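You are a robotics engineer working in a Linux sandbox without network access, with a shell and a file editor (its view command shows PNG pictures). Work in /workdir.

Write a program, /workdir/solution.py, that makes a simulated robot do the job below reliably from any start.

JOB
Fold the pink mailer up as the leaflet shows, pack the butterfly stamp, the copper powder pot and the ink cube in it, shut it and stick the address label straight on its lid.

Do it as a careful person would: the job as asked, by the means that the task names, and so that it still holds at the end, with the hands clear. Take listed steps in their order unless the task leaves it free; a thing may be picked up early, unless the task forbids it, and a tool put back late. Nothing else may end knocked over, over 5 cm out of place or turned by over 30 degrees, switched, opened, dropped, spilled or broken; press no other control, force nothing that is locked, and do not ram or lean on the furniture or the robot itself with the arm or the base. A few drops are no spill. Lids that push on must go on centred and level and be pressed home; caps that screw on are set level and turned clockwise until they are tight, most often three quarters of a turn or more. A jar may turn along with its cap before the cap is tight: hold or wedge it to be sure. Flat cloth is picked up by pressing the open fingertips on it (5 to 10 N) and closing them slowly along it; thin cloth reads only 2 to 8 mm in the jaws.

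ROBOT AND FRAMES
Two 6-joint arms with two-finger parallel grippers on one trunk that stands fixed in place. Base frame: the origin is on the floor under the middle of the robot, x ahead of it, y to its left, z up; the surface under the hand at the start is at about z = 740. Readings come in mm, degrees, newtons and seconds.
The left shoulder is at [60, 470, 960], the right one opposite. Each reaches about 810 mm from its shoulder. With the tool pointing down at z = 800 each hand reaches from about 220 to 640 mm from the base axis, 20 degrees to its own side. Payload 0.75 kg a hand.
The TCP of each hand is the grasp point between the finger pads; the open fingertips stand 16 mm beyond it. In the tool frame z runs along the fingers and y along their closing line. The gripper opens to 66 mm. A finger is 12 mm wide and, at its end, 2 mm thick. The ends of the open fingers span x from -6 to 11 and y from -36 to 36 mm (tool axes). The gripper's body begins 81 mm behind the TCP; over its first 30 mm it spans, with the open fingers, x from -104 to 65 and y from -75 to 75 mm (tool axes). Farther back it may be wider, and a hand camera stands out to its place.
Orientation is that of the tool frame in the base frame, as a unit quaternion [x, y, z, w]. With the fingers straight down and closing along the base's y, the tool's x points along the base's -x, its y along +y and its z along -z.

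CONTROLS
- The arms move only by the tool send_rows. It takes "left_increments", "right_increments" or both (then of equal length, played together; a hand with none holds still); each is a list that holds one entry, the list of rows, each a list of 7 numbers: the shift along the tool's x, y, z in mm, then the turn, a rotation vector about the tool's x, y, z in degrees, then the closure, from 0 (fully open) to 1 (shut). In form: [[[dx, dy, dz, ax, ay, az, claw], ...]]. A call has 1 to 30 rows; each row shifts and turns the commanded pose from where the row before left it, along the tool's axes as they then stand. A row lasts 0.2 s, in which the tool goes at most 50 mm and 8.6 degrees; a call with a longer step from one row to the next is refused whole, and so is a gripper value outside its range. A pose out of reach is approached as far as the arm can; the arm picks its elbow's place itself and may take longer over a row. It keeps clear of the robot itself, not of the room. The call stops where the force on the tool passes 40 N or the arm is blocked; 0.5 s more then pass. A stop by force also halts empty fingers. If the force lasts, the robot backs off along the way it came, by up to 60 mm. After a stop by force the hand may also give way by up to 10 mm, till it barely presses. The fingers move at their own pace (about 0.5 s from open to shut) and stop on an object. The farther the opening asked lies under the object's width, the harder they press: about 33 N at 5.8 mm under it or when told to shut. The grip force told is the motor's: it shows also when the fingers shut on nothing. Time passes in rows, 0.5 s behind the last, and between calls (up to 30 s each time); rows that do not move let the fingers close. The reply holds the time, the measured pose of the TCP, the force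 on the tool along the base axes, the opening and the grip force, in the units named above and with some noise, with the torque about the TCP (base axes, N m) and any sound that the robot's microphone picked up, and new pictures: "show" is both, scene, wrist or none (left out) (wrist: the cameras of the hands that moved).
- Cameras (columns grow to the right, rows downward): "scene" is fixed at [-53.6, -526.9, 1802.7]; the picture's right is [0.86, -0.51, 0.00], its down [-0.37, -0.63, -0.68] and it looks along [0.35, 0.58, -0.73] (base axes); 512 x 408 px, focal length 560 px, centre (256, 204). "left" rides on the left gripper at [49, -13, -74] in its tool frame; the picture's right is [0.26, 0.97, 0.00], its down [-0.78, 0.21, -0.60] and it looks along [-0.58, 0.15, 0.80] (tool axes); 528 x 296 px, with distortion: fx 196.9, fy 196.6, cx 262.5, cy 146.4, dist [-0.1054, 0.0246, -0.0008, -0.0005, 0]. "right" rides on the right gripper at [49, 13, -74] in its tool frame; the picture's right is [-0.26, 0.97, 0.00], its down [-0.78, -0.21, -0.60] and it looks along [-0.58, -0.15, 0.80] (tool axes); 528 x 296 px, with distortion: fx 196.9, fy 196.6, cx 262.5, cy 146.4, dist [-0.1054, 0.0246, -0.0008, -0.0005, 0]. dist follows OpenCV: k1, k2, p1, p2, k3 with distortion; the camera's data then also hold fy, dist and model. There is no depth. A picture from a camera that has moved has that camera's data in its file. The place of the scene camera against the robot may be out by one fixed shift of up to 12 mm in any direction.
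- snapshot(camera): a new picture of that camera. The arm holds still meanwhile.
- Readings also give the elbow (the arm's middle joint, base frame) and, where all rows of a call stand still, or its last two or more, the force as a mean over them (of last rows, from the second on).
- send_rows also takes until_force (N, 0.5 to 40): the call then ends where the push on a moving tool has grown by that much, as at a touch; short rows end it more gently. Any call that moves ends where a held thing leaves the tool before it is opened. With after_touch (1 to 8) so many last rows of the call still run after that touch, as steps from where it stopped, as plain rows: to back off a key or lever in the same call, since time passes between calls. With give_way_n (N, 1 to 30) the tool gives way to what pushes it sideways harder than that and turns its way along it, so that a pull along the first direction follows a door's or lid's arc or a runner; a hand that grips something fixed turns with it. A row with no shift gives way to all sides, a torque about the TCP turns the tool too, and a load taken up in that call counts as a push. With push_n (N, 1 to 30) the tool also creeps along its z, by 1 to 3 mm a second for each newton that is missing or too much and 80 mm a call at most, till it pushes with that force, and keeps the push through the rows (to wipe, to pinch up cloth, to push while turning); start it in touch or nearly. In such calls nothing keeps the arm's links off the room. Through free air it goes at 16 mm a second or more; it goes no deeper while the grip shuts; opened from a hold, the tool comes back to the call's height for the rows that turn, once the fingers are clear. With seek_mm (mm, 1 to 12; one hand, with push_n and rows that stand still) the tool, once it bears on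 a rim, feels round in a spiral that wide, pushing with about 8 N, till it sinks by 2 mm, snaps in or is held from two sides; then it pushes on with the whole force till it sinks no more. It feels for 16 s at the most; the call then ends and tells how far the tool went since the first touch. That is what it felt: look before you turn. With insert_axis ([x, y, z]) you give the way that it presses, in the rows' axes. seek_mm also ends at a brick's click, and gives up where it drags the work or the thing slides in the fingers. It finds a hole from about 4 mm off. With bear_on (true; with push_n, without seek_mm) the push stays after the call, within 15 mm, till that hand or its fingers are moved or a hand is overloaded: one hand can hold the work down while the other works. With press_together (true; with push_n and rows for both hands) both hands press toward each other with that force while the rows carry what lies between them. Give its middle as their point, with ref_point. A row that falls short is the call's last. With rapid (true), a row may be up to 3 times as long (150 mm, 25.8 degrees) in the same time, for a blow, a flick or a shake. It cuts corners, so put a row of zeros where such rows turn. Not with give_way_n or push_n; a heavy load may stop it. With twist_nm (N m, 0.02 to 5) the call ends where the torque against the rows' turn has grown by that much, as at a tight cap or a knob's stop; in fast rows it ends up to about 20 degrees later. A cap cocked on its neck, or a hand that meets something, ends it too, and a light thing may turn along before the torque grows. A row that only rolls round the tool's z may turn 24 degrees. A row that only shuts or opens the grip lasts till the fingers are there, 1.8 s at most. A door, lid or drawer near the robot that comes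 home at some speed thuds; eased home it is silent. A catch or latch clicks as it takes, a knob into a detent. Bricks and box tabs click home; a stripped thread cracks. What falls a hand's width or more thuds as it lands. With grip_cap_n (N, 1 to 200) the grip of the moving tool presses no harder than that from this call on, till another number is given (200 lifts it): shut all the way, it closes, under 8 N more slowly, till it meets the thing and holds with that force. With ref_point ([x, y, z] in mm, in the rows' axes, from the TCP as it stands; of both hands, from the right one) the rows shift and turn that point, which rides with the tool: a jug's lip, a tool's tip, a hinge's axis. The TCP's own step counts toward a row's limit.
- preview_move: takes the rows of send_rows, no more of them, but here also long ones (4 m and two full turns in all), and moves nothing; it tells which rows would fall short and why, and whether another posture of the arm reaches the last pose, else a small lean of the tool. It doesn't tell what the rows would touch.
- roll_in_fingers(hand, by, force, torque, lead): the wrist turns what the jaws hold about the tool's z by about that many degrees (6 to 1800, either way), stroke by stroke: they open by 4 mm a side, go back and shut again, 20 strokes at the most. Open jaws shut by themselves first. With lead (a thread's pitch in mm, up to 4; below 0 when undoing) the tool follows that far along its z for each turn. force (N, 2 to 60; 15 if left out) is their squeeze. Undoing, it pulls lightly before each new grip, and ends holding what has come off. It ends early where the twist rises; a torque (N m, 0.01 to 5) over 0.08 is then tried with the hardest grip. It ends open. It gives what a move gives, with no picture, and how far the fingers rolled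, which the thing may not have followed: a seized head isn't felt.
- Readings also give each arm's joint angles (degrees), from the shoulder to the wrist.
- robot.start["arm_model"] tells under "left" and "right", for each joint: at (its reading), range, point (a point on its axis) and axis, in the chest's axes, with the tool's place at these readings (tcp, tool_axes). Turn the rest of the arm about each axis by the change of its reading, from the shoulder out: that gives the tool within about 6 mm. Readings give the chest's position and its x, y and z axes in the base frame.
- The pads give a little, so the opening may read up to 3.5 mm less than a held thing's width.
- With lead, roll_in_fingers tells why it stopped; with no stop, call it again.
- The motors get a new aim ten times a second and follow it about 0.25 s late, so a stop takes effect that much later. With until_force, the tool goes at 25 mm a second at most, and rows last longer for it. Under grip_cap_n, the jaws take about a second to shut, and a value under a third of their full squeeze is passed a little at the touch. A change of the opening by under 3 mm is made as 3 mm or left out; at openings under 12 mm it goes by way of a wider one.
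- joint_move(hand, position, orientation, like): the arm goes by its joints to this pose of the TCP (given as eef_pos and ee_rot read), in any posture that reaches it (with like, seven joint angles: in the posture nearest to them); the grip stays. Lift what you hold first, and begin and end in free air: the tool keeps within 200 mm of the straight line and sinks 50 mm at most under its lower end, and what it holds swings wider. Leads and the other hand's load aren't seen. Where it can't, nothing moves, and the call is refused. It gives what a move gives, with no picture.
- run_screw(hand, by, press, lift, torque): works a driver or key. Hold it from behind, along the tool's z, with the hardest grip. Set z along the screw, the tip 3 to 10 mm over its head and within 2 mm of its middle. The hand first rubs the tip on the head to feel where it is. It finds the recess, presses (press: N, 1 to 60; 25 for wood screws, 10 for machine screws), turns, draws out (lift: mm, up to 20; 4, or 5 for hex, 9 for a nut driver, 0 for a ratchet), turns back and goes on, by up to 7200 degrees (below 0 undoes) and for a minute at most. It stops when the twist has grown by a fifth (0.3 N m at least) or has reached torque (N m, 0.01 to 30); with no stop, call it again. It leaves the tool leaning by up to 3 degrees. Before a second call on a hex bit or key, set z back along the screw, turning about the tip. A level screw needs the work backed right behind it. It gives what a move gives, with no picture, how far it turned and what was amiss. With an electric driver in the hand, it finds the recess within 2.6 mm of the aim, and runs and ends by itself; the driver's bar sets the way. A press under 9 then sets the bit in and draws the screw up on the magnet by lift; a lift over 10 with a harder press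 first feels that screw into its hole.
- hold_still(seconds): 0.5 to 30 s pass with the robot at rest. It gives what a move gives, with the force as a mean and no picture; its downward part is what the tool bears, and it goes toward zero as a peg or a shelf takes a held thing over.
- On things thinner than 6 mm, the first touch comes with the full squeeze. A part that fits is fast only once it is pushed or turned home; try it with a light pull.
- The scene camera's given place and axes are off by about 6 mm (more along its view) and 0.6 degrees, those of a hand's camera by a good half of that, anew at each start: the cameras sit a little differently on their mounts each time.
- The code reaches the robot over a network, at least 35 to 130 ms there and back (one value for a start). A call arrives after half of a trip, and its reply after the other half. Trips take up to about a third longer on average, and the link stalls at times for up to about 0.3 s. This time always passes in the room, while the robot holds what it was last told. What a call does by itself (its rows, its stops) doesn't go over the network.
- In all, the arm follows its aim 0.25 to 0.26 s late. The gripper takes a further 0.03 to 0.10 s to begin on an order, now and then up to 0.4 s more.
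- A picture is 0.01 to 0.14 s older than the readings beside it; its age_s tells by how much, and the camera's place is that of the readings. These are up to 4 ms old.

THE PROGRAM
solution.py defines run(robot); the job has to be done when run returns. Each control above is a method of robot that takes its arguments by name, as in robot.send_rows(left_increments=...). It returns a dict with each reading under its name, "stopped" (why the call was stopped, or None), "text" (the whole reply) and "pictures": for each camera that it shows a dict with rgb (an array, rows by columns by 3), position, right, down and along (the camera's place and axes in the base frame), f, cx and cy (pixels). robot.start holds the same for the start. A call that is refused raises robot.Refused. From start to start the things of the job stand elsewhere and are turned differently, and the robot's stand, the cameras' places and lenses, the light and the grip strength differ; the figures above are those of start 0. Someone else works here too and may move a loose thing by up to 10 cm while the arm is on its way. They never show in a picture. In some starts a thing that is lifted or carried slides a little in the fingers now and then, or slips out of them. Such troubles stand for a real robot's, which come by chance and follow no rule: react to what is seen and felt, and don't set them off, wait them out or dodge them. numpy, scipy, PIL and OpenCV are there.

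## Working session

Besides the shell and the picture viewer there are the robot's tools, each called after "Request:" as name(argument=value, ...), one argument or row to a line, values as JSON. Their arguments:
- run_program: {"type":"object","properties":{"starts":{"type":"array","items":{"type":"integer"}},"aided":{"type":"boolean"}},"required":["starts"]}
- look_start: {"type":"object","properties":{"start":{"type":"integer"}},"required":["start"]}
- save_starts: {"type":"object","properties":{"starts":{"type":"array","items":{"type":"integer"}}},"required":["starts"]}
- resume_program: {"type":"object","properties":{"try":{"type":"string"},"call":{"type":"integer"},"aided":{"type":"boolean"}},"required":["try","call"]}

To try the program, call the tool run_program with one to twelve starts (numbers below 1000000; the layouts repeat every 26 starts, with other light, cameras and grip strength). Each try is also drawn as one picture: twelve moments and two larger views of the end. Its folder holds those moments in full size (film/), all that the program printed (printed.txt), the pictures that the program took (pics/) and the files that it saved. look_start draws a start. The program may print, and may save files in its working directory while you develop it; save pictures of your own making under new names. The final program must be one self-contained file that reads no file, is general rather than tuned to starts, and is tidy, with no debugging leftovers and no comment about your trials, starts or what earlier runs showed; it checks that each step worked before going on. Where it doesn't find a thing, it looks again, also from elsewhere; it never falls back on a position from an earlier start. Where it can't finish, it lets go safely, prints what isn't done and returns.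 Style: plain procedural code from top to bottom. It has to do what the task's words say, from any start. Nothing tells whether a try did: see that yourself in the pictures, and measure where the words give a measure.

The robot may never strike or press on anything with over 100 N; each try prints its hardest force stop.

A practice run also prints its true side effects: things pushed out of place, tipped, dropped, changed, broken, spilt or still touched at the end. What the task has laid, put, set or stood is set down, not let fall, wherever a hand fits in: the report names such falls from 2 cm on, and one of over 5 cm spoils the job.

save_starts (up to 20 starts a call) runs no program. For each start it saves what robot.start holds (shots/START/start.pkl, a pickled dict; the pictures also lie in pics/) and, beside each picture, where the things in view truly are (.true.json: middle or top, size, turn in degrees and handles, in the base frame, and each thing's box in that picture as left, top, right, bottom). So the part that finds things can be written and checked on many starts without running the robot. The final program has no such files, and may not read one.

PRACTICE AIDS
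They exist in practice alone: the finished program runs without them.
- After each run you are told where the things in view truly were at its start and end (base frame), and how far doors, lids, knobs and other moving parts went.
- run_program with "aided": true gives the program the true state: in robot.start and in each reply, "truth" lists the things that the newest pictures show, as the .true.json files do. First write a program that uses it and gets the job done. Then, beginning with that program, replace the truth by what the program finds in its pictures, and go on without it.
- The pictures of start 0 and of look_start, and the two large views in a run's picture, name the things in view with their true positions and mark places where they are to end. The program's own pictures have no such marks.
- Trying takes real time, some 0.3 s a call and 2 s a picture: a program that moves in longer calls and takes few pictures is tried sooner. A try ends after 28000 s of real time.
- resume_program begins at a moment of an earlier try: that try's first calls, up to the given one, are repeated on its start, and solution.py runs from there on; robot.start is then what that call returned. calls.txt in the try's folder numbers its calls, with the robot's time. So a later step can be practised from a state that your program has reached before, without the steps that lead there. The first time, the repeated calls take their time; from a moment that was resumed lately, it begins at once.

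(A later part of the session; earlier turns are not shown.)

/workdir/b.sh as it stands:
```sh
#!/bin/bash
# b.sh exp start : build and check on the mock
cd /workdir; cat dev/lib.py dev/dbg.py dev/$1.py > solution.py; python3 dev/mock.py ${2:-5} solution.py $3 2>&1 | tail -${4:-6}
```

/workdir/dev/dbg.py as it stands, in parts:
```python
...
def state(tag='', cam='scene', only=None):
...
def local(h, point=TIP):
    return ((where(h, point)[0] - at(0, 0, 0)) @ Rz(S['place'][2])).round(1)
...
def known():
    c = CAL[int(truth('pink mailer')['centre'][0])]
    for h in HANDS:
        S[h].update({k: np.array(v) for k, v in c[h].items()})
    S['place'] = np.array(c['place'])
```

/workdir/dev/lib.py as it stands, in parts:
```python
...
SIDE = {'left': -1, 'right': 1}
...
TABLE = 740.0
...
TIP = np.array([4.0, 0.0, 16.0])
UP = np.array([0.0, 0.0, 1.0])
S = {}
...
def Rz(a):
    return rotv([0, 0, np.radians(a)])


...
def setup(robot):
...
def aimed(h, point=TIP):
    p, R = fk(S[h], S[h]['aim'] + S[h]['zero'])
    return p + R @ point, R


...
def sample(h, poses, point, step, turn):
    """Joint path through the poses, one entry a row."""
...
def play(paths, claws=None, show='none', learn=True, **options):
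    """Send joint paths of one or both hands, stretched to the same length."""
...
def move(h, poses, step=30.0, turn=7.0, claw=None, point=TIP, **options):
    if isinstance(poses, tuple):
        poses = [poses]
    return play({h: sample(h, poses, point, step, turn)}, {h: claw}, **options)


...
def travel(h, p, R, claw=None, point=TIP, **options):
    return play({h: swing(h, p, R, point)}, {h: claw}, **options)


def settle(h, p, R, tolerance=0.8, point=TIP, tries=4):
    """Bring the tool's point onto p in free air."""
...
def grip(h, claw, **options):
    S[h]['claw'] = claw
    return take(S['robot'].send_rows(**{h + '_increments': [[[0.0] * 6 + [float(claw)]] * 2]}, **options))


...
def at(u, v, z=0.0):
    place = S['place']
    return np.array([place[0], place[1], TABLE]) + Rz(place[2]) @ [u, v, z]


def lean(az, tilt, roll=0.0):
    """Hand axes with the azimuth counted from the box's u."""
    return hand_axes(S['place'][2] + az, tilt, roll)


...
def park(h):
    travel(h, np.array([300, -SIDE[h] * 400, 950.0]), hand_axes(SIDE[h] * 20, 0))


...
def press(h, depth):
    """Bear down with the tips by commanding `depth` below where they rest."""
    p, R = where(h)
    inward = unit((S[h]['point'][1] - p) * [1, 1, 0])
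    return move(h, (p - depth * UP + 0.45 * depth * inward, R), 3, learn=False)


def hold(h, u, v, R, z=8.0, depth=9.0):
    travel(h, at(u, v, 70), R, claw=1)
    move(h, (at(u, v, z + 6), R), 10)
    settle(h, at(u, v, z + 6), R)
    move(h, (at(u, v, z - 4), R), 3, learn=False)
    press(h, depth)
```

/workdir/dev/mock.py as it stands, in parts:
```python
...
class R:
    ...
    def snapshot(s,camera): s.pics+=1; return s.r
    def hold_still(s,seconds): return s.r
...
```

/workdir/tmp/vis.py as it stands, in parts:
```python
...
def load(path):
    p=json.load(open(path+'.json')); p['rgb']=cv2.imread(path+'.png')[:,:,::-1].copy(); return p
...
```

View /workdir/start0/pics/000_scene.png

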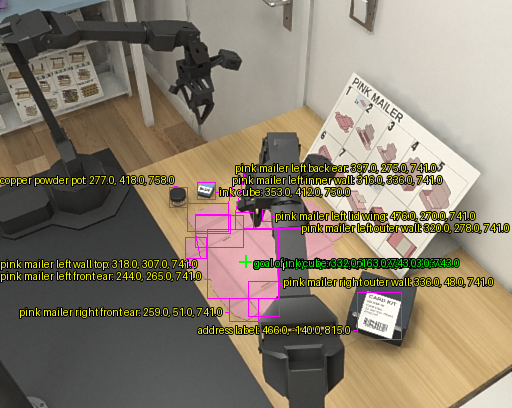

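```bash
cd /workdir && cat runs/010_start5/printed.txt && ls runs/010_start5/pics runs/010_start5/film && cat runs/010_start5/calls.txt | cut -c1-150 && ls tmp/*.png pics && cat shots/5/pics/000_scene.true.json | head -c 5000
```

```text
hold [  1.1 -72.3   6.9] [-1.5, 1.5, 7.6]
[20s] held [390.0, 16.0, 742.0] y-89.0 t0
[142.  -70.    2.2]
[133.5 -69.8   3.6]
[33s] pushed [390.0, 16.0, 742.0] y-89.0 t0
[133.2 -69.4   5.3]
[35s] a8 [390.0, 16.0, 742.0] y-89.0 t0 Rfe=2
[128.2 -72.2  11.1]
[36s] a16 [390.0, 16.0, 742.0] y-89.0 t0
[121.1 -72.   19.6]
[38s] a30 [390.0, 16.0, 742.0] y-89.0 t0
[106.2 -73.7  33.8]
[41s] a60 [390.0, 16.0, 742.0] y-89.0 t0
[44s] fold 60 [390.0, 16.0, 742.0] y-89.0 t0
[46s]    free [390.0, 16.0, 742.0] y-89.0 t0
[48s] fold 90 [390.0, 16.0, 742.0] y-89.0 t0
[51s]    free [390.0, 16.0, 742.0] y-89.0 t0
[54s] fold 120 [390.0, 16.0, 742.0] y-89.0 t0
[57s]    free [390.0, 16.0, 742.0] y-89.0 t0
[61s] fold 150 [390.0, 16.0, 742.0] y-89.0 t0
[65s]    free [390.0, 16.0, 742.0] y-89.0 t0
[65s] later [391.0, 16.0, 742.0] y-89.0 t0
[98s] end [391.0, 16.0, 742.0] y-89.0 t0
runs/010_start5/film:
00_0s.png
01_6s.png
02_18s.png
03_20s.png
04_26s.png
05_31s.png
06_41s.png
07_48s.png
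08_54s.png
09_61s.png
10_98s.png
11_98s.png

runs/010_start5/pics:
000_left.json
000_left.png
000_right.json
000_right.png
000_scene.json
000_scene.png
014_scene.json
014_scene.png
025_right.json
025_right.png
027_right.json
027_right.png
030_right.json
030_right.png
032_right.json
032_right.png
035_right.json
035_right.png
037_right.json
037_right.png
039_right.json
039_right.png
042_right.json
042_right.png
044_right.json
044_right.png
047_right.json
047_right.png
049_right.json
049_right.png
052_right.json
052_right.png
054_right.json
054_right.png
057_right.json
057_right.png
059_scene.json
059_scene.png
1 2.6 s send_rows
2 6.2 s send_rows
3 10.0 s send_rows
4 12.6 s send_rows
5 13.5 s send_rows
6 14.5 s send_rows
7 15.7 s send_rows
8 16.7 s send_rows
9 18.3 s send_rows
10 19.7 s send_rows
11 19.8 s snapshot
12 23.2 s send_rows
13 25.6 s send_rows
14 26.5 s send_rows
15 27.5 s send_rows
16 28.5 s send_rows
17 29.4 s send_rows
18 31.0 s send_rows
19 33.0 s send_rows
20 33.0 s snapshot
21 34.6 s send_rows
22 34.7 s snapshot
23 36.3 s send_rows
24 36.3 s snapshot
25 38.3 s send_rows
26 38.4 s snapshot
27 41.4 s send_rows
28 41.5 s snapshot
29 43.7 s send_rows
30 43.7 s snapshot
31 45.5 s send_rows
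32 45.6 s snapshot
33 48.0 s send_rows
34 48.0 s snapshot
35 50.6 s send_rows
36 50.7 s snapshot
37 53.9 s send_rows
38 53.9 s snapshot
39 57.1 s send_rows
40 57.2 s snapshot
41 61.0 s send_rows
42 61.0 s snapshot
43 65.1 s send_rows
44 65.1 s snapshot
45 95.7 s hold_still
46 95.8 s snapshot
47 97.8 s send_rows
48 97.8 s snapshot
tmp/a.png
tmp/b.png
tmp/m0.png
tmp/m1.png
tmp/m2.png

pics:
{"time_s": 0.0, "things": [{"name": "pink mailer", "centre": [389.0, 17.0, 741.0], "size": [176.0, 103.0, 3.0], "yaw": -90.0, "tilt": 0, "foot_top_z": [740.0, 743.0], "box": [223, 218, 289, 286]}, {"name": "butterfly stamp", "centre": [602.0, 315.0, 752.0], "size": [50.0, 40.0, 24.0], "yaw": -46.0, "tilt": 0, "foot_top_z": [740.0, 764.0], "box": [294, 145, 317, 163]}, {"name": "pink mailer inside", "top": [393.0, 17.0, 743.0], "size": [132.0, 76.0], "yaw": -90.0}, {"name": "copper powder pot", "centre": [434.0, 269.0, 758.0], "size": [44.0, 44.0, 36.0], "yaw": 44.0, "tilt": 0, "foot_top_z": [740.0, 776.0], "box": [240, 161, 257, 182]}, {"name": "ink cube", "centre": [339.0, 267.0, 750.0], "size": [36.0, 36.0, 21.0], "yaw": 86.0, "tilt": 0, "foot_top_z": [740.0, 761.0], "box": [205, 172, 221, 188]}, {"name": "address label", "centre": [443.0, -284.0, 815.0], "size": [70.0, 90.0, 0.0], "yaw": -119.0, "tilt": 0, "foot_top_z": [814.0, 816.0], "box": [300, 324, 361, 375]}, {"name": "pink mailer left inner wall", "centre": [388.0, 190.0, 741.0], "handles": [[388.0, 209.0, 741.0]], "moves": "turns", "axis": [1.0, 0.01, 0.0], "pivot": [388.0, 165.0, 741.0], "now": 0.0, "shut_open": [90.0, 0.0], "box": [217, 189, 259, 208]}, {"name": "pink mailer left wall top", "centre": [388.0, 161.0, 741.0], "moves": "turns", "axis": [1.0, 0.01, 0.0], "pivot": [388.0, 158.0, 741.0], "now": -0.0, "shut_open":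 [90.0, 0.0], "box": [220, 202, 260, 210]}, {"name": "pink mailer left outer wall", "centre": [388.0, 132.0, 741.0], "moves": "turns", "axis": [1.0, 0.01, 0.0], "pivot": [388.0, 105.0, 741.0], "now": -0.0, "shut_open": [90.0, 0.0], "box": [219, 203, 267, 226]}, {"name": "pink mailer left back ear", "centre": [465.0, 124.0, 741.0], "handles": [[461.0, 141.0, 741.0]], "moves": "turns", "axis": [1.0, 0.01, 0.0], "pivot": [467.0, 102.0, 741.0], "now": 0.0, "shut_open": [90.0, 0.0], "box": [264, 204, 288, 219]}, {"name": "pink mailer left front ear", "centre": [312.0, 123.0, 741.0], "handles": [[315.0, 141.0, 741.0]], "moves": "turns", "axis": [1.0, 0.01, 0.0], "pivot": [310.0, 101.0, 741.0], "now": -0.0, "shut_open": [90.0, 0.0], "box": [201, 214, 222, 231]}, {"name": "pink mailer front wall", "centre": [311.0, 16.0, 741.0], "moves": "turns", "axis": [-0.01, 1.0, 0.0], "pivot": [337.0, 16.0, 741.0], "now": 0.0, "shut_open": [90.0, 0.0], "box": [201, 227, 240, 291]}, {"name": "pink mailer right front ear", "centre": [313.0, -91.0, 741.0], "handles": [[317.0, -108.0, 741.0]], "moves": "turns", "axis": [-1.0, -0.01, 0.0], "pivot": [311.0, -69.0, 741.0], "now": -0.0, "shut_open": [90.0, 0.0], "box": [215, 285, 243, 308]}, {"name": "pink mailer left lid wing", "centre": [543.0, 114.0, 741.0], "handles": [[554.0, 131.0, 741.0]], "moves": "turns", "axis": [1.0, 0.01, 0.0], "pivot": [541.0, 95.0, 741.0], "now": 0.0, "shut_open": [90.0, 0.0], "box": [291, 200, 327, 217]}, {"name": "pink mailer right outer wall", "centre": [390.0, -98.0, 741.0], "moves": "turns", "axis": [-1.0, -0.01, 0.0], "pivot": [390.0, -72.0, 741.0], "now": -0.0, "shut_open": [90.0, 0.0], "box": [240, 276, 298, 308]}, {"name": "pink mailer right wall top", "centre": [390.0, -128.0, 741.0], "moves": "turns", "axis":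 [-1.0, -0.01, 0.0], "pivot": [390.0, -125.0, 741.0], "now": -0.0, "shut_open": [90.0, 0.0], "box": [248, 297, 297, 310]}]}
```

View /workdir/tmp/a.png

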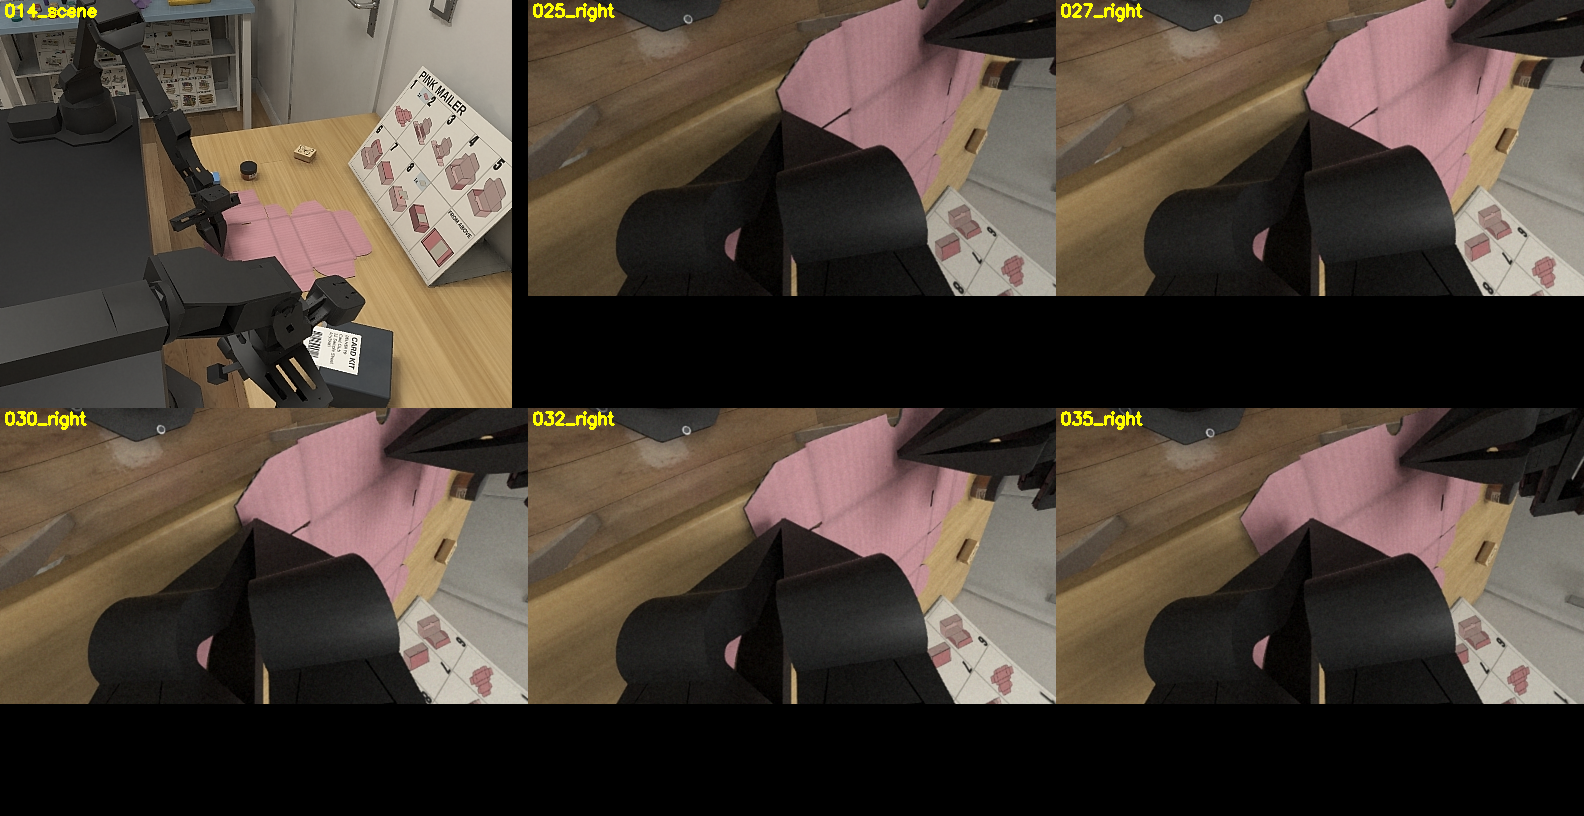

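```bash
cd /workdir && cat >> dev/lib.py <<'EOF'


def toe(R, width=66.0):
    """The inner edge of the lower fingertip, in the tool's frame."""
    return TIP - [0, np.sign(R[2, 1]) * width / 2, 0]
EOF
cat > dev/e5.py <<'EOF'
def run(robot):
    setup(robot); known()
    park('left'); park('right')
    hold('left', 0, -75, lean(20, 35, 0))
    h = 'right'
    R = lean(180, 40, 90)
    T = toe(R)
    travel(h, at(150, -72, 50), R, claw=0, point=T)
    move(h, (at(142, -72, 8), R), 10, point=T); settle(h, at(142, -72, 8), R, point=T)
    move(h, (at(142, -72, -2), R), 2, learn=False, point=T); print(local(h, T))
    move(h, (at(124, -72, -2), R), 2, learn=False, point=T); print(local(h, T)); state('pushed', h)
    def arc(a, r):
        return at(84.8 + r * np.cos(np.radians(a)), -72, r * np.sin(np.radians(a)))
    for a, r in ((5, 39), (10, 39), (16, 39), (30, 39), (45, 39)):
        move(h, (arc(a, r), R), 2, learn=False, point=T); print(local(h, T)); state('a%d' % a, h)
    for a in (45, 60, 90, 120, 150):
        move(h, [(arc(b, 39), R) for b in range(25, a + 1, 5)], 6, point=T); print(local(h, T)); state('fold %d' % a, h)
        move(h, [(arc(b, 39), R) for b in range(a, 14, -5)], 6, point=T); state('   free', h)
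    robot.hold_still(seconds=30); state('later', h)
    move(h, (at(170, -72, 30), R), point=T)
    move(h, (at(170, -72, 100), R), point=T); state('end')
EOF
./b.sh e5
```

```text
calls 27 pics 18 t 62
```

Request:
run_program(
  starts=[5],
  aided=true,
)

```text
start 5: the program ran to its end; ended at 103 s after 53 calls; force stops 0; side effects: kit box front is still touched; picture: runs/011_start5/film.png
truly, at the start (base frame, mm): pink mailer middle [389.0, 17.0, 741.0], turned -90.0 degrees; butterfly stamp middle [602.0, 315.0, 752.0], turned -46.0 degrees; pink mailer inside top [393.0, 17.0, 743.0], turned -90.0 degrees; copper powder pot middle [434.0, 269.0, 758.0], turned 44.0 degrees; ink cube middle [339.0, 267.0, 750.0], turned 86.0 degrees; address label middle [443.0, -284.0, 815.0], turned -119.0 degrees; pink mailer left inner wall middle [388.0, 190.0, 741.0], turned to 0.0 degrees (shut 90.0, open 0.0); pink mailer left wall top middle [388.0, 161.0, 741.0], turned to -0.0 degrees (shut 90.0, open 0.0); pink mailer left outer wall middle [388.0, 132.0, 741.0], turned to -0.0 degrees (shut 90.0, open 0.0); pink mailer left back ear middle [465.0, 124.0, 741.0], turned to 0.0 degrees (shut 90.0, open 0.0); pink mailer left front ear middle [312.0, 123.0, 741.0], turned to -0.0 degrees (shut 90.0, open 0.0); pink mailer front wall middle [311.0, 16.0, 741.0], turned to 0.0 degrees (shut 90.0, open 0.0); pink mailer right front ear middle [313.0, -91.0, 741.0], turned to -0.0 degrees (shut 90.0, open 0.0); pink mailer left lid wing middle [543.0, 114.0, 741.0], turned to 0.0 degrees (shut 90.0, open 0.0); pink mailer right outer wall middle [390.0, -98.0, 741.0], turned to -0.0 degrees (shut 90.0, open 0.0); pink mailer right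 wall top middle [390.0, -128.0, 741.0], turned to -0.0 degrees (shut 90.0, open 0.0)
truly, at the end (base frame, mm): pink mailer middle [391.0, 18.0, 742.0], turned -89.0 degrees; butterfly stamp middle [602.0, 315.0, 752.0], turned -46.0 degrees; pink mailer inside top [395.0, 18.0, 743.0], turned -89.0 degrees; copper powder pot middle [434.0, 269.0, 758.0], turned 44.0 degrees; ink cube middle [339.0, 267.0, 750.0], turned 86.0 degrees; address label middle [443.0, -284.0, 815.0], turned -119.0 degrees; pink mailer front wall middle [313.0, 16.0, 741.0], turned to -0.0 degrees (shut 90.0, open 0.0); pink mailer right front ear middle [316.0, -91.0, 742.0], turned to 0.1 degrees (shut 90.0, open 0.0); pink mailer left outer wall middle [389.0, 133.0, 742.0], turned to 0.0 degrees (shut 90.0, open 0.0); pink mailer right outer wall middle [392.0, -97.0, 742.0], turned to 0.0 degrees (shut 90.0, open 0.0); pink mailer right wall top middle [393.0, -127.0, 742.0], turned to -0.0 degrees (shut 90.0, open 0.0); pink mailer right inner wall middle [393.0, -156.0, 742.0], turned to -0.0 degrees (shut 90.0, open 0.0); pink mailer back wall middle [469.0, 19.0, 742.0], turned to -0.0 degrees (shut 90.0, open 0.0); pink mailer left wall top middle [388.0, 162.0, 742.0], turned to -0.0 degrees (shut 90.0, open 0.0); pink mailer left back ear middle [466.0, 126.0, 742.0], turned to 0.0 degrees (shut 90.0, open 0.0); pink mailer left inner wall middle [388.0, 191.0, 742.0], turned to -0.0 degrees (shut 90.0, open 0.0)
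truly, parts that move: pink mailer left inner wall turns from 90 (shut) to 0 (open) degrees: 0 at the start, 0 to 0 on the way, -0 at the end; pink mailer left wall top turns from 90 (shut) to 0 (open) degrees: -0 at the start, -0 to -0 on the way, -0 at the end; pink mailer left outer wall turns from 90 (shut) to 0 (open) degrees: -0 at the start, -0 to -0 on the way, 0 at the end; pink mailer left back ear turns from 90 (shut) to 0 (open) degrees: 0 at the start, 0 to 0 on the way, 0 at the end; pink mailer left front ear turns from 90 (shut) to 0 (open) degrees: -0 at the start, -0 to -0 on the way, 0 at the end; pink mailer front wall turns from 90 (shut) to 0 (open) degrees: 0 at the start, 0 to 0 on the way, -0 at the end; pink mailer right front ear turns from 90 (shut) to 0 (open) degrees: -0 at the start, -0 to 9.3 on the way, 0.1 at the end; pink mailer left lid wing turns from 90 (shut) to 0 (open) degrees: 0 at the start, 0 to 0 on the way, 0 at the end
[139.9 -70.3   2.6]
[131.9 -64.6   2.4]
[33s] pushed [391.0, 17.0, 742.0] y-89.0 t0
[131.7 -64.6   2.4]
[34s] a5 [391.0, 17.0, 742.0] y-89.0 t0
[131.7 -65.4   2.5]
[36s] a10 [391.0, 17.0, 742.0] y-89.0 t0
[131.6 -67.5   2.9]
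[37s] a16 [391.0, 17.0, 742.0] y-89.0 t0 Rfe=1
[130.8 -67.6   9.9]
[39s] a30 [391.0, 18.0, 742.0] y-89.0 t0 Rfe=9
[113.3 -71.5  24.2]
[41s] a45 [391.0, 18.0, 742.0] y-89.0 t0
[113.2 -72.7  24.8]
[43s] fold 45 [391.0, 18.0, 742.0] y-89.0 t0
[45s]    free [391.0, 18.0, 742.0] y-89.0 t0
[106.2 -73.4  28.9]
[46s] fold 60 [391.0, 18.0, 742.0] y-89.0 t0
[49s]    free [391.0, 18.0, 742.0] y-89.0 t0
[ 84.9 -71.7  39.3]
[51s] fold 90 [391.0, 18.0, 742.0] y-89.0 t0
[54s]    free [391.0, 18.0, 742.0] y-89.0 t0
[ 66.1 -72.1  32.2]
[57s] fold 120 [391.0, 18.0, 742.0] y-89.0 t0
[60s]    free [391.0, 18.0, 742.0] y-89.0 t0
[ 51.6 -70.3  19.2]
[65s] fold 150 [391.0, 18.0, 742.0] y-89.0 t0
[69s]    free [391.0, 18.0, 742.0] y-89.0 t0
[69s] later [391.0, 18.0, 742.0] y-89.0 t0
[103s] end [391.0, 18.0, 742.0] y-89.0 t0
```

```bash
cd /workdir && cat > dev/e6.py <<'EOF'
def run(robot):
    setup(robot); known()
    park('left'); park('right')
    hold('left', -20, -75, lean(20, 35, 0))
    h = 'right'
    R = lean(180, 8, 90)
    T = toe(R)
    travel(h, at(150, -72, 50), R, claw=0, point=T)
    move(h, (at(142, -72, 8), R), 10, point=T); settle(h, at(142, -72, 8), R, point=T)
    move(h, (at(142, -72, -3), R), 2, learn=False, point=T); print(local(h, T))
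    move(h, (at(121, -72, -2), R), 2, learn=False, point=T); print(local(h, T)); state('pushed', h)
    def arc(a, r, pre=0):
        return at(84.8 + r * np.cos(np.radians(a)) - pre, -72, r * np.sin(np.radians(a)))
    for a in (5, 10, 15, 20, 30, 40, 50, 60):
        move(h, (arc(a, 48, 12), R), 2, learn=False, point=T); print(local(h, T)); state('a%d' % a, h)
    move(h, (arc(60, 70), R), 2, learn=False, point=T); state('free', h)
    move(h, (at(170, -72, 100), R), point=T); state('end')
EOF
./b.sh e6
```

```text
calls 20 pics 11 t 43
```

Request:
run_program(
  starts=[5],
  aided=true,
)

```text
start 5: the program ran to its end; ended at 50 s after 36 calls; force stops 0; side effects: kit box front is still touched; picture: runs/012_start5/film.png
truly, at the start (base frame, mm): pink mailer middle [389.0, 17.0, 741.0], turned -90.0 degrees; butterfly stamp middle [602.0, 315.0, 752.0], turned -46.0 degrees; pink mailer inside top [393.0, 17.0, 743.0], turned -90.0 degrees; copper powder pot middle [434.0, 269.0, 758.0], turned 44.0 degrees; ink cube middle [339.0, 267.0, 750.0], turned 86.0 degrees; address label middle [443.0, -284.0, 815.0], turned -119.0 degrees; pink mailer left inner wall middle [388.0, 190.0, 741.0], turned to 0.0 degrees (shut 90.0, open 0.0); pink mailer left wall top middle [388.0, 161.0, 741.0], turned to -0.0 degrees (shut 90.0, open 0.0); pink mailer left outer wall middle [388.0, 132.0, 741.0], turned to -0.0 degrees (shut 90.0, open 0.0); pink mailer left back ear middle [465.0, 124.0, 741.0], turned to 0.0 degrees (shut 90.0, open 0.0); pink mailer left front ear middle [312.0, 123.0, 741.0], turned to -0.0 degrees (shut 90.0, open 0.0); pink mailer front wall middle [311.0, 16.0, 741.0], turned to 0.0 degrees (shut 90.0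, open 0.0); pink mailer right front ear middle [313.0, -91.0, 741.0], turned to -0.0 degrees (shut 90.0, open 0.0); pink mailer left lid wing middle [543.0, 114.0, 741.0], turned to 0.0 degrees (shut 90.0, open 0.0); pink mailer right outer wall middle [390.0, -98.0, 741.0], turned to -0.0 degrees (shut 90.0, open 0.0); pink mailer right wall top middle [390.0, -128.0, 741.0], turned to -0.0 degrees (shut 90.0, open 0.0)
truly, at the end (base frame, mm): pink mailer middle [390.0, 18.0, 742.0], turned -89.0 degrees; butterfly stamp middle [602.0, 315.0, 752.0], turned -46.0 degrees; pink mailer inside top [394.0, 18.0, 743.0], turned -89.0 degrees; copper powder pot middle [434.0, 269.0, 758.0], turned 44.0 degrees; ink cube middle [339.0, 267.0, 750.0], turned 86.0 degrees; address label middle [443.0, -284.0, 815.0], turned -119.0 degrees; pink mailer front wall middle [312.0, 17.0, 741.0], turned to -0.0 degrees (shut 90.0, open 0.0); pink mailer right front ear middle [315.0, -87.0, 754.0], turned to 33.8 degrees (shut 90.0, open 0.0); pink mailer left outer wall middle [388.0, 133.0, 742.0], turned to 0.0 degrees (shut 90.0, open 0.0); pink mailer right wall top middle [392.0, -127.0, 742.0], turned to -0.0 degrees (shut 90.0, open 0.0); pink mailer right outer wall middle [392.0, -97.0, 742.0], turned to 0.0 degrees (shut 90.0, open 0.0); pink mailer right inner wall middle [393.0, -156.0, 742.0], turned to -0.0 degrees (shut 90.0, open 0.0); pink mailer left wall top middle [388.0, 163.0, 742.0], turned to -0.0 degrees (shut 90.0, open 0.0); pink mailer back wall middle [468.0, 19.0, 741.0], turned to -0.0 degrees (shut 90.0, open 0.0); pink mailer left inner wall middle [387.0, 192.0, 742.0], turned to -0.0 degrees (shut 90.0, open 0.0); pink mailer left back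 ear middle [465.0, 126.0, 742.0], turned to 0.0 degrees (shut 90.0, open 0.0)
truly, parts that move: pink mailer left inner wall turns from 90 (shut) to 0 (open) degrees: 0 at the start, 0 to 0 on the way, -0 at the end; pink mailer left wall top turns from 90 (shut) to 0 (open) degrees: -0 at the start, -0 to -0 on the way, -0 at the end; pink mailer left outer wall turns from 90 (shut) to 0 (open) degrees: -0 at the start, -0 to -0 on the way, 0 at the end; pink mailer left back ear turns from 90 (shut) to 0 (open) degrees: 0 at the start, 0 to 0 on the way, 0 at the end; pink mailer left front ear turns from 90 (shut) to 0 (open) degrees: -0 at the start, -0 to 0.1 on the way, 0.1 at the end; pink mailer front wall turns from 90 (shut) to 0 (open) degrees: 0 at the start, -0.1 to 0 on the way, -0 at the end; pink mailer right front ear turns from 90 (shut) to 0 (open) degrees: -0 at the start, -0 to 70.2 on the way, 33.8 at the end; pink mailer left lid wing turns from 90 (shut) to 0 (open) degrees: 0 at the start, 0 to 0 on the way, 0 at the end
[142.  -72.1   1.3]
[132.4 -68.5   1. ]
[31s] pushed [390.0, 16.0, 742.0] y-89.0 t0
[132.2 -68.3   2.2]
[33s] a5 [390.0, 16.0, 742.0] y-89.0 t0 Rfe=1
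[132.  -68.2   3.2]
[34s] a10 [390.0, 17.0, 742.0] y-89.0 t0 Rfe=3
[132.  -68.4   4.6]
[36s] a15 [390.0, 17.0, 742.0] y-89.0 t0 Rfe=4
[131.5 -68.4   7.9]
[37s] a20 [390.0, 17.0, 742.0] y-89.0 t0 Rfe=8
[130.1 -68.4  14.4]
[39s] a30 [390.0, 17.0, 742.0] y-89.0 t0 Rfe=16
[124.6 -68.3  26.6]
[41s] a40 [390.0, 17.0, 742.0] y-89.0 t0 Rfe=33
[118.8 -67.9  33.7]
[43s] a50 [390.0, 18.0, 742.0] y-89.0 t0 Rfe=44
[101.8 -67.8  45.6]
[44s] a60 [390.0, 18.0, 742.0] y-89.0 t0 Rfe=70
[48s] free [390.0, 18.0, 742.0] y-89.0 t0 Rfe=34
[50s] end [390.0, 18.0, 742.0] y-89.0 t0 Rfe=34
```

```bash
cd /workdir
cat > dev/e7.py <<'EOF'
def run(robot):
    setup(robot); known()
    park('left'); park('right')
    hold('left', -30, -75, lean(10, 35, 0))
    h = 'right'
    R = lean(180, 8, 90)
    T = toe(R)
    travel(h, at(150, -72, 50), R, claw=0, point=T)
    move(h, (at(142, -72, 8), R), 10, point=T); settle(h, at(142, -72, 8), R, point=T)
    move(h, [(at(142, -72, -3), R), (at(121, -72, -2), R)], 2, learn=False, point=T)
    def arc(a, r, pre=0):
        return at(84.8 + r * np.cos(np.radians(a)) - pre, -72, r * np.sin(np.radians(a)))
    move(h, [(arc(a, 48, 12), R) for a in range(5, 56, 5)], 3, learn=False, point=T); state('lifted', h)
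    move(h, (arc(50, 70), R), 4, learn=False, point=T); state('free', h)
    move(h, (arc(30, 90), R), 10, point=T)
    R = lean(180, 45, 90)
    move(h, (at(150, -75, 10), R), 10, claw=1)
    def arc(a, r):
        return at(84.8 + r * np.cos(np.radians(a)), -75, 1.5 + r * np.sin(np.radians(a)))
    move(h, (arc(12, 40), R), 6); state('under', h)
    for a in (60, 90, 120, 150, 170):
        move(h, [(arc(b, 40), R) for b in range(15, a + 1, 5)], 6, learn=False); print(local(h)); state('fold %d' % a, h)
        move(h, [(arc(b, 40), R) for b in range(a, 14, -5)], 6); state('   free', h)
    robot.hold_still(seconds=30); state('later', h)
    robot.hold_still(seconds=30); robot.hold_still(seconds=30); state('later', h)
    move(h, (at(170, -72, 30), R))
    move(h, (at(170, -72, 100), R)); state('end')
EOF
./b.sh e7
```

```text
calls 26 pics 16 t 73
```

Request:
run_program(
  starts=[5],
  aided=true,
)

```text
start 5: the program ran to its end; ended at 174 s after 51 calls; force stops 0; side effects: kit box front is still touched; picture: runs/013_start5/film.png
truly, at the start (base frame, mm): pink mailer middle [389.0, 17.0, 741.0], turned -90.0 degrees; butterfly stamp middle [602.0, 315.0, 752.0], turned -46.0 degrees; pink mailer inside top [393.0, 17.0, 743.0], turned -90.0 degrees; copper powder pot middle [434.0, 269.0, 758.0], turned 44.0 degrees; ink cube middle [339.0, 267.0, 750.0], turned 86.0 degrees; address label middle [443.0, -284.0, 815.0], turned -119.0 degrees; pink mailer left inner wall middle [388.0, 190.0, 741.0], turned to 0.0 degrees (shut 90.0, open 0.0); pink mailer left wall top middle [388.0, 161.0, 741.0], turned to -0.0 degrees (shut 90.0, open 0.0); pink mailer left outer wall middle [388.0, 132.0, 741.0], turned to -0.0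 degrees (shut 90.0, open 0.0); pink mailer left back ear middle [465.0, 124.0, 741.0], turned to 0.0 degrees (shut 90.0, open 0.0); pink mailer left front ear middle [312.0, 123.0, 741.0], turned to -0.0 degrees (shut 90.0, open 0.0); pink mailer front wall middle [311.0, 16.0, 741.0], turned to 0.0 degrees (shut 90.0, open 0.0); pink mailer right front ear middle [313.0, -91.0, 741.0], turned to -0.0 degrees (shut 90.0, open 0.0); pink mailer left lid wing middle [543.0, 114.0, 741.0], turned to 0.0 degrees (shut 90.0, open 0.0); pink mailer right outer wall middle [390.0, -98.0, 741.0], turned to -0.0 degrees (shut 90.0, open 0.0); pink mailer right wall top middle [390.0, -128.0, 741.0], turned to -0.0 degrees (shut 90.0, open 0.0)
truly, at the end (base frame, mm): pink mailer middle [390.0, 16.0, 742.0], turned -89.0 degrees; butterfly stamp middle [602.0, 315.0, 752.0], turned -46.0 degrees; pink mailer inside top [394.0, 16.0, 743.0], turned -89.0 degrees; copper powder pot middle [434.0, 269.0, 758.0], turned 44.0 degrees; ink cube middle [339.0, 267.0, 750.0], turned 86.0 degrees; address label middle [443.0, -284.0, 815.0], turned -119.0 degrees; pink mailer front wall middle [312.0, 15.0, 741.0], turned to -0.0 degrees (shut 90.0, open 0.0); pink mailer left front ear middle [312.0, 123.0, 742.0], turned to 0.1 degrees (shut 90.0, open 0.0); pink mailer left outer wall middle [388.0, 131.0, 742.0], turned to 0.0 degrees (shut 90.0, open 0.0); pink mailer right front ear middle [314.0, -69.0, 764.0], turned to 91.5 degrees (shut 90.0, open 0.0); pink mailer right inner wall middle [392.0, -158.0, 742.0], turned to 0.0 degrees (shut 90.0, open 0.0); pink mailer right wall top middle [391.0, -129.0, 742.0], turned to -0.0 degrees (shut 90.0, open 0.0); pink mailer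 left wall top middle [388.0, 161.0, 742.0], turned to -0.0 degrees (shut 90.0, open 0.0); pink mailer right outer wall middle [391.0, -99.0, 742.0], turned to -0.0 degrees (shut 90.0, open 0.0); pink mailer back wall middle [468.0, 17.0, 742.0], turned to -0.0 degrees (shut 90.0, open 0.0); pink mailer left inner wall middle [387.0, 190.0, 742.0], turned to -0.0 degrees (shut 90.0, open 0.0)
truly, parts that move: pink mailer left inner wall turns from 90 (shut) to 0 (open) degrees: 0 at the start, 0 to 0 on the way, -0 at the end; pink mailer left wall top turns from 90 (shut) to 0 (open) degrees: -0 at the start, -0 to -0 on the way, -0 at the end; pink mailer left outer wall turns from 90 (shut) to 0 (open) degrees: -0 at the start, -0 to -0 on the way, 0 at the end; pink mailer left back ear turns from 90 (shut) to 0 (open) degrees: 0 at the start, 0 to 0 on the way, 0 at the end; pink mailer left front ear turns from 90 (shut) to 0 (open) degrees: -0 at the start, -0 to 0.1 on the way, 0.1 at the end; pink mailer front wall turns from 90 (shut) to 0 (open) degrees: 0 at the start, -0.1 to 0 on the way, -0 at the end; pink mailer right front ear turns from 90 (shut) to 0 (open) degrees: -0 at the start, -0 to 172 on the way, 91.5 at the end; pink mailer left lid wing turns from 90 (shut) to 0 (open) degrees: 0 at the start, 0 to 0 on the way, 0 at the end
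[36s] lifted [390.0, 17.0, 742.0] y-89.0 t0 Rfe=54
[38s] free [390.0, 17.0, 742.0] y-89.0 t0 Rfe=27
[45s] under [390.0, 17.0, 742.0] y-89.0 t0 Rfe=27
[106.8 -76.   30.4]
[47s] fold 60 [390.0, 17.0, 742.0] y-89.0 t0 Rfe=60
[49s]    free [390.0, 17.0, 742.0] y-89.0 t0 Rfe=30
[ 86.5 -75.1  37.9]
[52s] fold 90 [390.0, 17.0, 742.0] y-89.0 t0 Rfe=93
[54s]    free [390.0, 17.0, 742.0] y-89.0 t0 Rfe=45
[ 67.  -72.2  34.6]
[58s] fold 120 [390.0, 17.0, 742.0] y-89.0 t0 Rfe=123
[61s]    free [390.0, 17.0, 742.0] y-89.0 t0 Rfe=62
[ 51.5 -73.1  19.7]
[65s] fold 150 [390.0, 16.0, 742.0] y-89.0 t0 Rfe=156
[69s]    free [390.0, 16.0, 742.0] y-89.0 t0 Rfe=81
[ 46.7 -73.1   9.8]
[74s] fold 170 [390.0, 16.0, 742.0] y-89.0 t0 Rfe=172
[79s]    free [390.0, 16.0, 742.0] y-89.0 t0 Rfe=92
[79s] later [390.0, 16.0, 742.0] y-89.0 t0 Rfe=92
[79s] later [390.0, 16.0, 742.0] y-89.0 t0 Rfe=92
[174s] end [390.0, 16.0, 742.0] y-89.0 t0 Rfe=92
```

```bash
cd /workdir
python3 - <<'EOF'
import re
s=open('/workdir/dev/dbg.py').read()
s+='''
CK = None
class Counter:
    def __init__(s, robot, n=0):
        s.robot, s.n, s.start, s.Refused = robot, n, robot.start, robot.Refused
    def __getattr__(s, k):
        f = getattr(s.robot, k)
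        def g(*a, **kw):
            s.n += 1
            return f(*a, **kw)
        return g
def staged(robot, stages, upto=None):
    first = 0
    if CK:
        import base64
        d = pickle.loads(base64.b64decode(CK))
        S.clear(); S.update(d['S']); first = [f.__name__ for f in stages].index(d['name']) + 1
        S['robot'] = Counter(robot, d['n'])
    else:
        setup(Counter(robot))
    for f in stages[first:]:
        f()
        keep = {k: v for k, v in S.items() if k != 'robot'}
        keep['reply'] = {k: v for k, v in S['reply'].items() if k not in ('pictures',)}
        pickle.dump(dict(S=keep, name=f.__name__, n=S['robot'].n), open('ck_%s.pkl' % f.__name__, 'wb'))
        print('== %s done, call %d' % (f.__name__, S['robot'].n))
        if f.__name__ == upto:
            break
def look(tag, *cams):
    seen = {}
    for cam in cams or ('scene',):
        r = S['robot'].snapshot(camera=cam)
        seen.update({t['name']: t for t in r.get('truth', [])})
    S['reply'] = dict(S['reply'], truth=list(seen.values()))
    state(tag, None)
'''
open('/workdir/dev/dbg.py','w').write(s)
EOF
cat > b.sh <<'EOF'
#!/bin/bash
# b.sh exp start [checkpoint] : build and check on the mock
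cd /workdir; cat dev/lib.py dev/dbg.py dev/$1.py > solution.py
python3 dev/mock.py ${2:-5} solution.py $V 2>&1 | tail -${T:-4}
if [ -n "$3" ]; then echo "CK = '$(base64 -w0 $3)'" >> solution.py; python3 -c "import pickle,sys; d=pickle.load(open('$3','rb')); print('resume at call', d['n'])"; fi
EOF
cat > dev/e8.py <<'EOF'
def heading(az):
    return np.array([np.cos(np.radians(az)), np.sin(np.radians(az)), 0])

def arc(hinge, az, angle, radius, ahead=0.0):
    """Point on a flap's arc; az is the direction in which it folds over."""
    a = np.radians(angle)
    return at(*(np.array([hinge[0], hinge[1], radius * np.sin(a)]) + (ahead - radius * np.cos(a)) * heading(az)))

def rise(h, z=120.0, **k):
    p, R = aimed(h)
    move(h, (np.array([p[0], p[1], max(p[2], TABLE + z)]), R), 15, **k)

def pin(h, u, v, R):
    travel(h, at(u, v, 120), R, claw=1)
    move(h, (at(u, v, 12), R), 15)
    settle(h, at(u, v, 12), R)
    move(h, (at(u, v, 2), R), 3, learn=False)
    press(h, 9)

def edge_lift(h, hinge, az, length, roll):
    R = lean(az, 8, roll)
    T = toe(R)
    p = arc(hinge, az, 0, length + 9)
    travel(h, p + 110 * UP, R, claw=0, point=T)
    move(h, (p + 8 * UP, R), 15, point=T); settle(h, p + 8 * UP, R, point=T)
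    move(h, [(p - 3 * UP, R), (arc(hinge, az, 0, length, 12) - 2 * UP, R)], 2, learn=False, point=T)
    move(h, [(arc(hinge, az, a, length, 12), R) for a in range(5, 56, 5)], 3, learn=False, point=T)
    move(h, (arc(hinge, az, 50, length + 22), R), 5, learn=False, point=T)

def overfold(h, hinge, az, length, R, end=172):
    move(h, (arc(hinge, az, 45, length + 50), R), 15, claw=1)
    move(h, [(arc(hinge, az, 8, length + 18), R)], 12)
    r = length - 10
    move(h, [(arc(hinge, az, a, r) + 1.5 * UP, R) for a in np.linspace(14, end, 20)], 6, learn=False)
    print(' over', local(h)); state(' over', h)
    move(h, [(arc(hinge, az, a, r + 30 * (end - a) / 60) + 1.5 * UP, R) for a in np.linspace(end, end - 70, 6)], 10, learn=False)
    rise(h)

def front_ear(h):
    s = SIDE[h]
    R = lean(90 + 90 * s, 15, 0)
    def jaw(w):
        return TIP + [0, np.sign((R[:, 1] @ Rz(S['place'][2]))[1]) * w / 2, 0]
    def spot(a, z=28):
        return at(s * (84.8 + 30 * np.cos(np.radians(a))), -51.5 + 30 * np.sin(np.radians(a)), z)
    travel(h, spot(-55, 110), R, claw=0, point=jaw(66))
    move(h, (spot(-55), R), 15, point=jaw(66))
    move(h, [(spot(a), R) for a in range(-40, 141, 15)], 6, point=jaw(66), learn=False)
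    path = sample(h, [(at(s * 58, -50, 28), R)], TIP, 2.5, 5)
    play({h: path}, {h: np.linspace(0, 1, len(path))}, learn=False)
    grip(h, 1); print(' width', S[h]['width']); state(' ear', h)
    grip(h, 0.4)
    rise(h)

def s_known():
    known(); park('left'); park('right')

def s_front():
    pin('left', -20, 22, lean(10, 35, 0))
    edge_lift('right', (45, -51.5), 90, 53.8, -90); state('lifted', 'right')
    overfold('right', (45, -51.5), 90, 53.8, lean(110, 35, -90))
    look('front', 'scene', 'right')

def flaps(h):
    s = SIDE[h]
    az = 90 + 90 * s
    front_ear(h); look('front ear', h)
    edge_lift(h, (s * 84.8, 72), az, 48.4, 90 * s)
    overfold(h, (s * 84.8, 74), az, 48.4, lean(az - 10 * s, 40, 90 * s)); look('back ear', h)
    edge_lift(h, (s * 148.1, -24), az, 52.2, 90 * s); state('lifted', h)
    overfold(h, (s * 145, 0), az, 53, lean(az, 40, 90 * s), 170); look('side', 'scene', h)

def s_right():
    flaps('right')

def s_left():
    rise('left'); park('left')
    pin('right', 25, 5, lean(170, 25, 0))
    flaps('left')

def run(robot):
    staged(robot, [s_known, s_front, s_right, s_left])
EOF
./b.sh e8
```

```text
calls 76 pics 20 t 222
```

Request:
run_program(
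  starts=[5],
  aided=true,
)

```text
start 5: the program ran to its end; ended at 374 s after 146 calls; force stops 23, the hardest at 62 N; side effects: kit box lid is still touched; picture: runs/014_start5/film.png
truly, at the start (base frame, mm): pink mailer middle [389.0, 17.0, 741.0], turned -90.0 degrees; butterfly stamp middle [602.0, 315.0, 752.0], turned -46.0 degrees; pink mailer inside top [393.0, 17.0, 743.0], turned -90.0 degrees; copper powder pot middle [434.0, 269.0, 758.0], turned 44.0 degrees; ink cube middle [339.0, 267.0, 750.0], turned 86.0 degrees; address label middle [443.0, -284.0, 815.0], turned -119.0 degrees; pink mailer left inner wall middle [388.0, 190.0, 741.0], turned to 0.0 degrees (shut 90.0, open 0.0); pink mailer left wall top middle [388.0, 161.0, 741.0], turned to -0.0 degrees (shut 90.0, open 0.0); pink mailer left outer wall middle [388.0, 132.0, 741.0], turned to -0.0 degrees (shut 90.0, open 0.0); pink mailer left back ear middle [465.0, 124.0, 741.0], turned to 0.0 degrees (shut 90.0, open 0.0); pink mailer left front ear middle [312.0, 123.0, 741.0], turned to -0.0 degrees (shut 90.0, open 0.0); pink mailer front wall middle [311.0, 16.0, 741.0], turned to 0.0 degrees (shut 90.0, open 0.0); pink mailer right front ear middle [313.0, -91.0, 741.0], turned to -0.0 degrees (shut 90.0, open 0.0); pink mailer left lid wing middle [543.0, 114.0, 741.0], turned to 0.0 degrees (shut 90.0, open 0.0); pink mailer right outer wall middle [390.0, -98.0, 741.0], turned to -0.0 degrees (shut 90.0, open 0.0); pink mailer right wall top middle [390.0, -128.0, 741.0], turned to -0.0 degrees (shut 90.0, open 0.0)
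truly, at the end (base frame, mm): pink mailer middle [574.0, 98.0, 749.0], turned -83.0 degrees; butterfly stamp middle [632.0, 341.0, 760.0], turned -59.0 degrees; pink mailer inside top [570.0, 98.0, 747.0], turned -83.0 degrees; copper powder pot middle [430.0, 297.0, 758.0], turned 55.0 degrees; ink cube middle [339.0, 281.0, 750.0], turned 100.0 degrees; address label middle [405.0, -334.0, 815.0], turned -105.0 degrees; pink mailer right lid wing middle [432.0, -16.0, 742.0], turned to -1.3 degrees (shut 90.0, open 0.0); pink mailer lid middle [421.0, 79.0, 742.0], turned to -0.2 degrees (shut 90.0, open 0.0); pink mailer right back ear middle [511.0, -18.0, 742.0], turned to -1.1 degrees (shut 90.0, open 0.0); pink mailer back wall middle [497.0, 89.0, 742.0], turned to -8.0 degrees (shut 90.0, open 0.0); pink mailer tuck flap middle [349.0, 70.0, 742.0], turned to -0.6 degrees (shut 90.0, open 0.0); pink mailer left lid wing middle [408.0, 175.0, 743.0], turned to -3.0 degrees (shut 90.0, open 0.0); pink mailer right outer wall middle [588.0, -16.0, 749.0], turned to -0.1 degrees (shut 90.0, open 0.0); pink mailer left back ear middle [485.0, 195.0, 742.0], turned to -1.0 degrees (shut 90.0, open 0.0); pink mailer right wall top middle [591.0, -46.0, 749.0], turned to 0.0 degrees (shut 90.0, open 0.0); pink mailer right inner wall middle [593.0, -73.0, 759.0], turned to -23.1 degrees (shut 90.0, open 0.0)
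truly, parts that move: pink mailer left inner wall turns from 90 (shut) to 0 (open) degrees: 0 at the start, -0.6 to 7.4 on the way, -0.6 at the end; pink mailer left wall top turns from 90 (shut) to 0 (open) degrees: -0 at the start, -0.9 to 8.6 on the way, -0.9 at the end; pink mailer left outer wall turns from 90 (shut) to 0 (open) degrees: -0 at the start, -0.7 to 14.1 on the way, -0.4 at the end; pink mailer left back ear turns from 90 (shut) to 0 (open) degrees: 0 at the start, -1 to 0.1 on the way, -1 at the end; pink mailer left front ear turns from 90 (shut) to 0 (open) degrees: -0 at the start, -0 to 25.1 on the way, 6.4 at the end; pink mailer front wall turns from 90 (shut) to 0 (open) degrees: 0 at the start, -1.2 to 7.8 on the way, -0.6 at the end; pink mailer right front ear turns from 90 (shut) to 0 (open) degrees: -0 at the start, -0 to 0.1 on the way, 0.1 at the end; pink mailer left lid wing turns from 90 (shut) to 0 (open) degrees: 0 at the start, -3 to 0.1 on the way, -3 at the end
=-1 tuck=-1
== s_right done, call 79
STOPPED stopped in row 23 (right hand): the force on the tool passed its limit at 40 N (the readings are from after the stop); the commanded pose is now the measured one
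 width 0.0
[282s]  ear [553.0, 117.0, 749.0] y-82.0 t172 Rwing=-1 B=-8 Rbe=-1 Lwing=-3 Lbe=-1 Rin=-23 Lout=-1
[286s] front ear [553.0, 117.0, 749.0] y-82.0 t172 Rwing=-1 B=-8 Rbe=-1 Lwing=-3 Lbe=-1 Rin=-23 Lout=-1
STOPPED stopped in row 14 (left hand): the force on the tool passed its limit at 40 N (the readings are from after the stop) (hand on the other arm); the commanded pose is now the measured one
STOPPED stopped in row 5 (left hand): the force on the tool passed its limit at 41 N (the readings are from after the stop) (hand on the other arm); the commanded pose is now the measured one
STOPPED stopped in row 8 (left hand): the force on the tool passed its limit at 44 N (the readings are from after the stop) (hand on the other arm); the commanded pose is now the measured one
STOPPED stopped in row 8 (left hand): the force on the tool passed its limit at 46 N (the readings are from after the stop) (hand on the other arm); the commanded pose is now the measured one
STOPPED stopped in row 11 (left hand): the force on the tool passed its limit at 46 N (the readings are from after the stop) (hand on the other arm); the commanded pose is now the measured one
STOPPED stopped in row 12 (left hand): the force on the tool passed its limit at 44 N (the readings are from after the stop) (hand on the other arm); the commanded pose is now the measured one
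STOPPED stopped in row 13 (left hand): the force on the tool passed its limit at 40 N (the readings are from after the stop) (hand on the other arm); the commanded pose is now the measured one
STOPPED stopped in row 16 (left hand): the force on the tool passed its limit at 40 N (the readings are from after the stop) (hand on the other arm); the commanded pose is now the measured one
 over [-46.5  77.    6.3]
[333s]  over [574.0, 98.0, 749.0] y-83.0 t172 Rwing=-1 B=-8 Rbe=-1 Lwing=-3 Lbe=-1 Rin=-23
[338s] back ear [574.0, 98.0, 749.0] y-83.0 t172 Rwing=-1 Rbe=-1 B=-8 Lwing=-3 Lbe=-1 Rin=-23
[358s] lifted [574.0, 98.0, 749.0] y-83.0 t172 Rwing=-1 Lwing=-3 Rbe=-1 B=-8 Lbe=-1 Rin=-23
 over [-104.4    1.3    7.5]
[369s]  over [574.0, 98.0, 749.0] y-83.0 t172 Rwing=-1 Lwing=-3 Rbe=-1 B=-8 Lbe=-1 Rin=-23
[374s] side [574.0, 98.0, 749.0] y-83.0 t172 Rwing=-1 Rbe=-1 B=-8 Lwing=-3 Lbe=-1 Rin=-23
== s_left done, call 146
```

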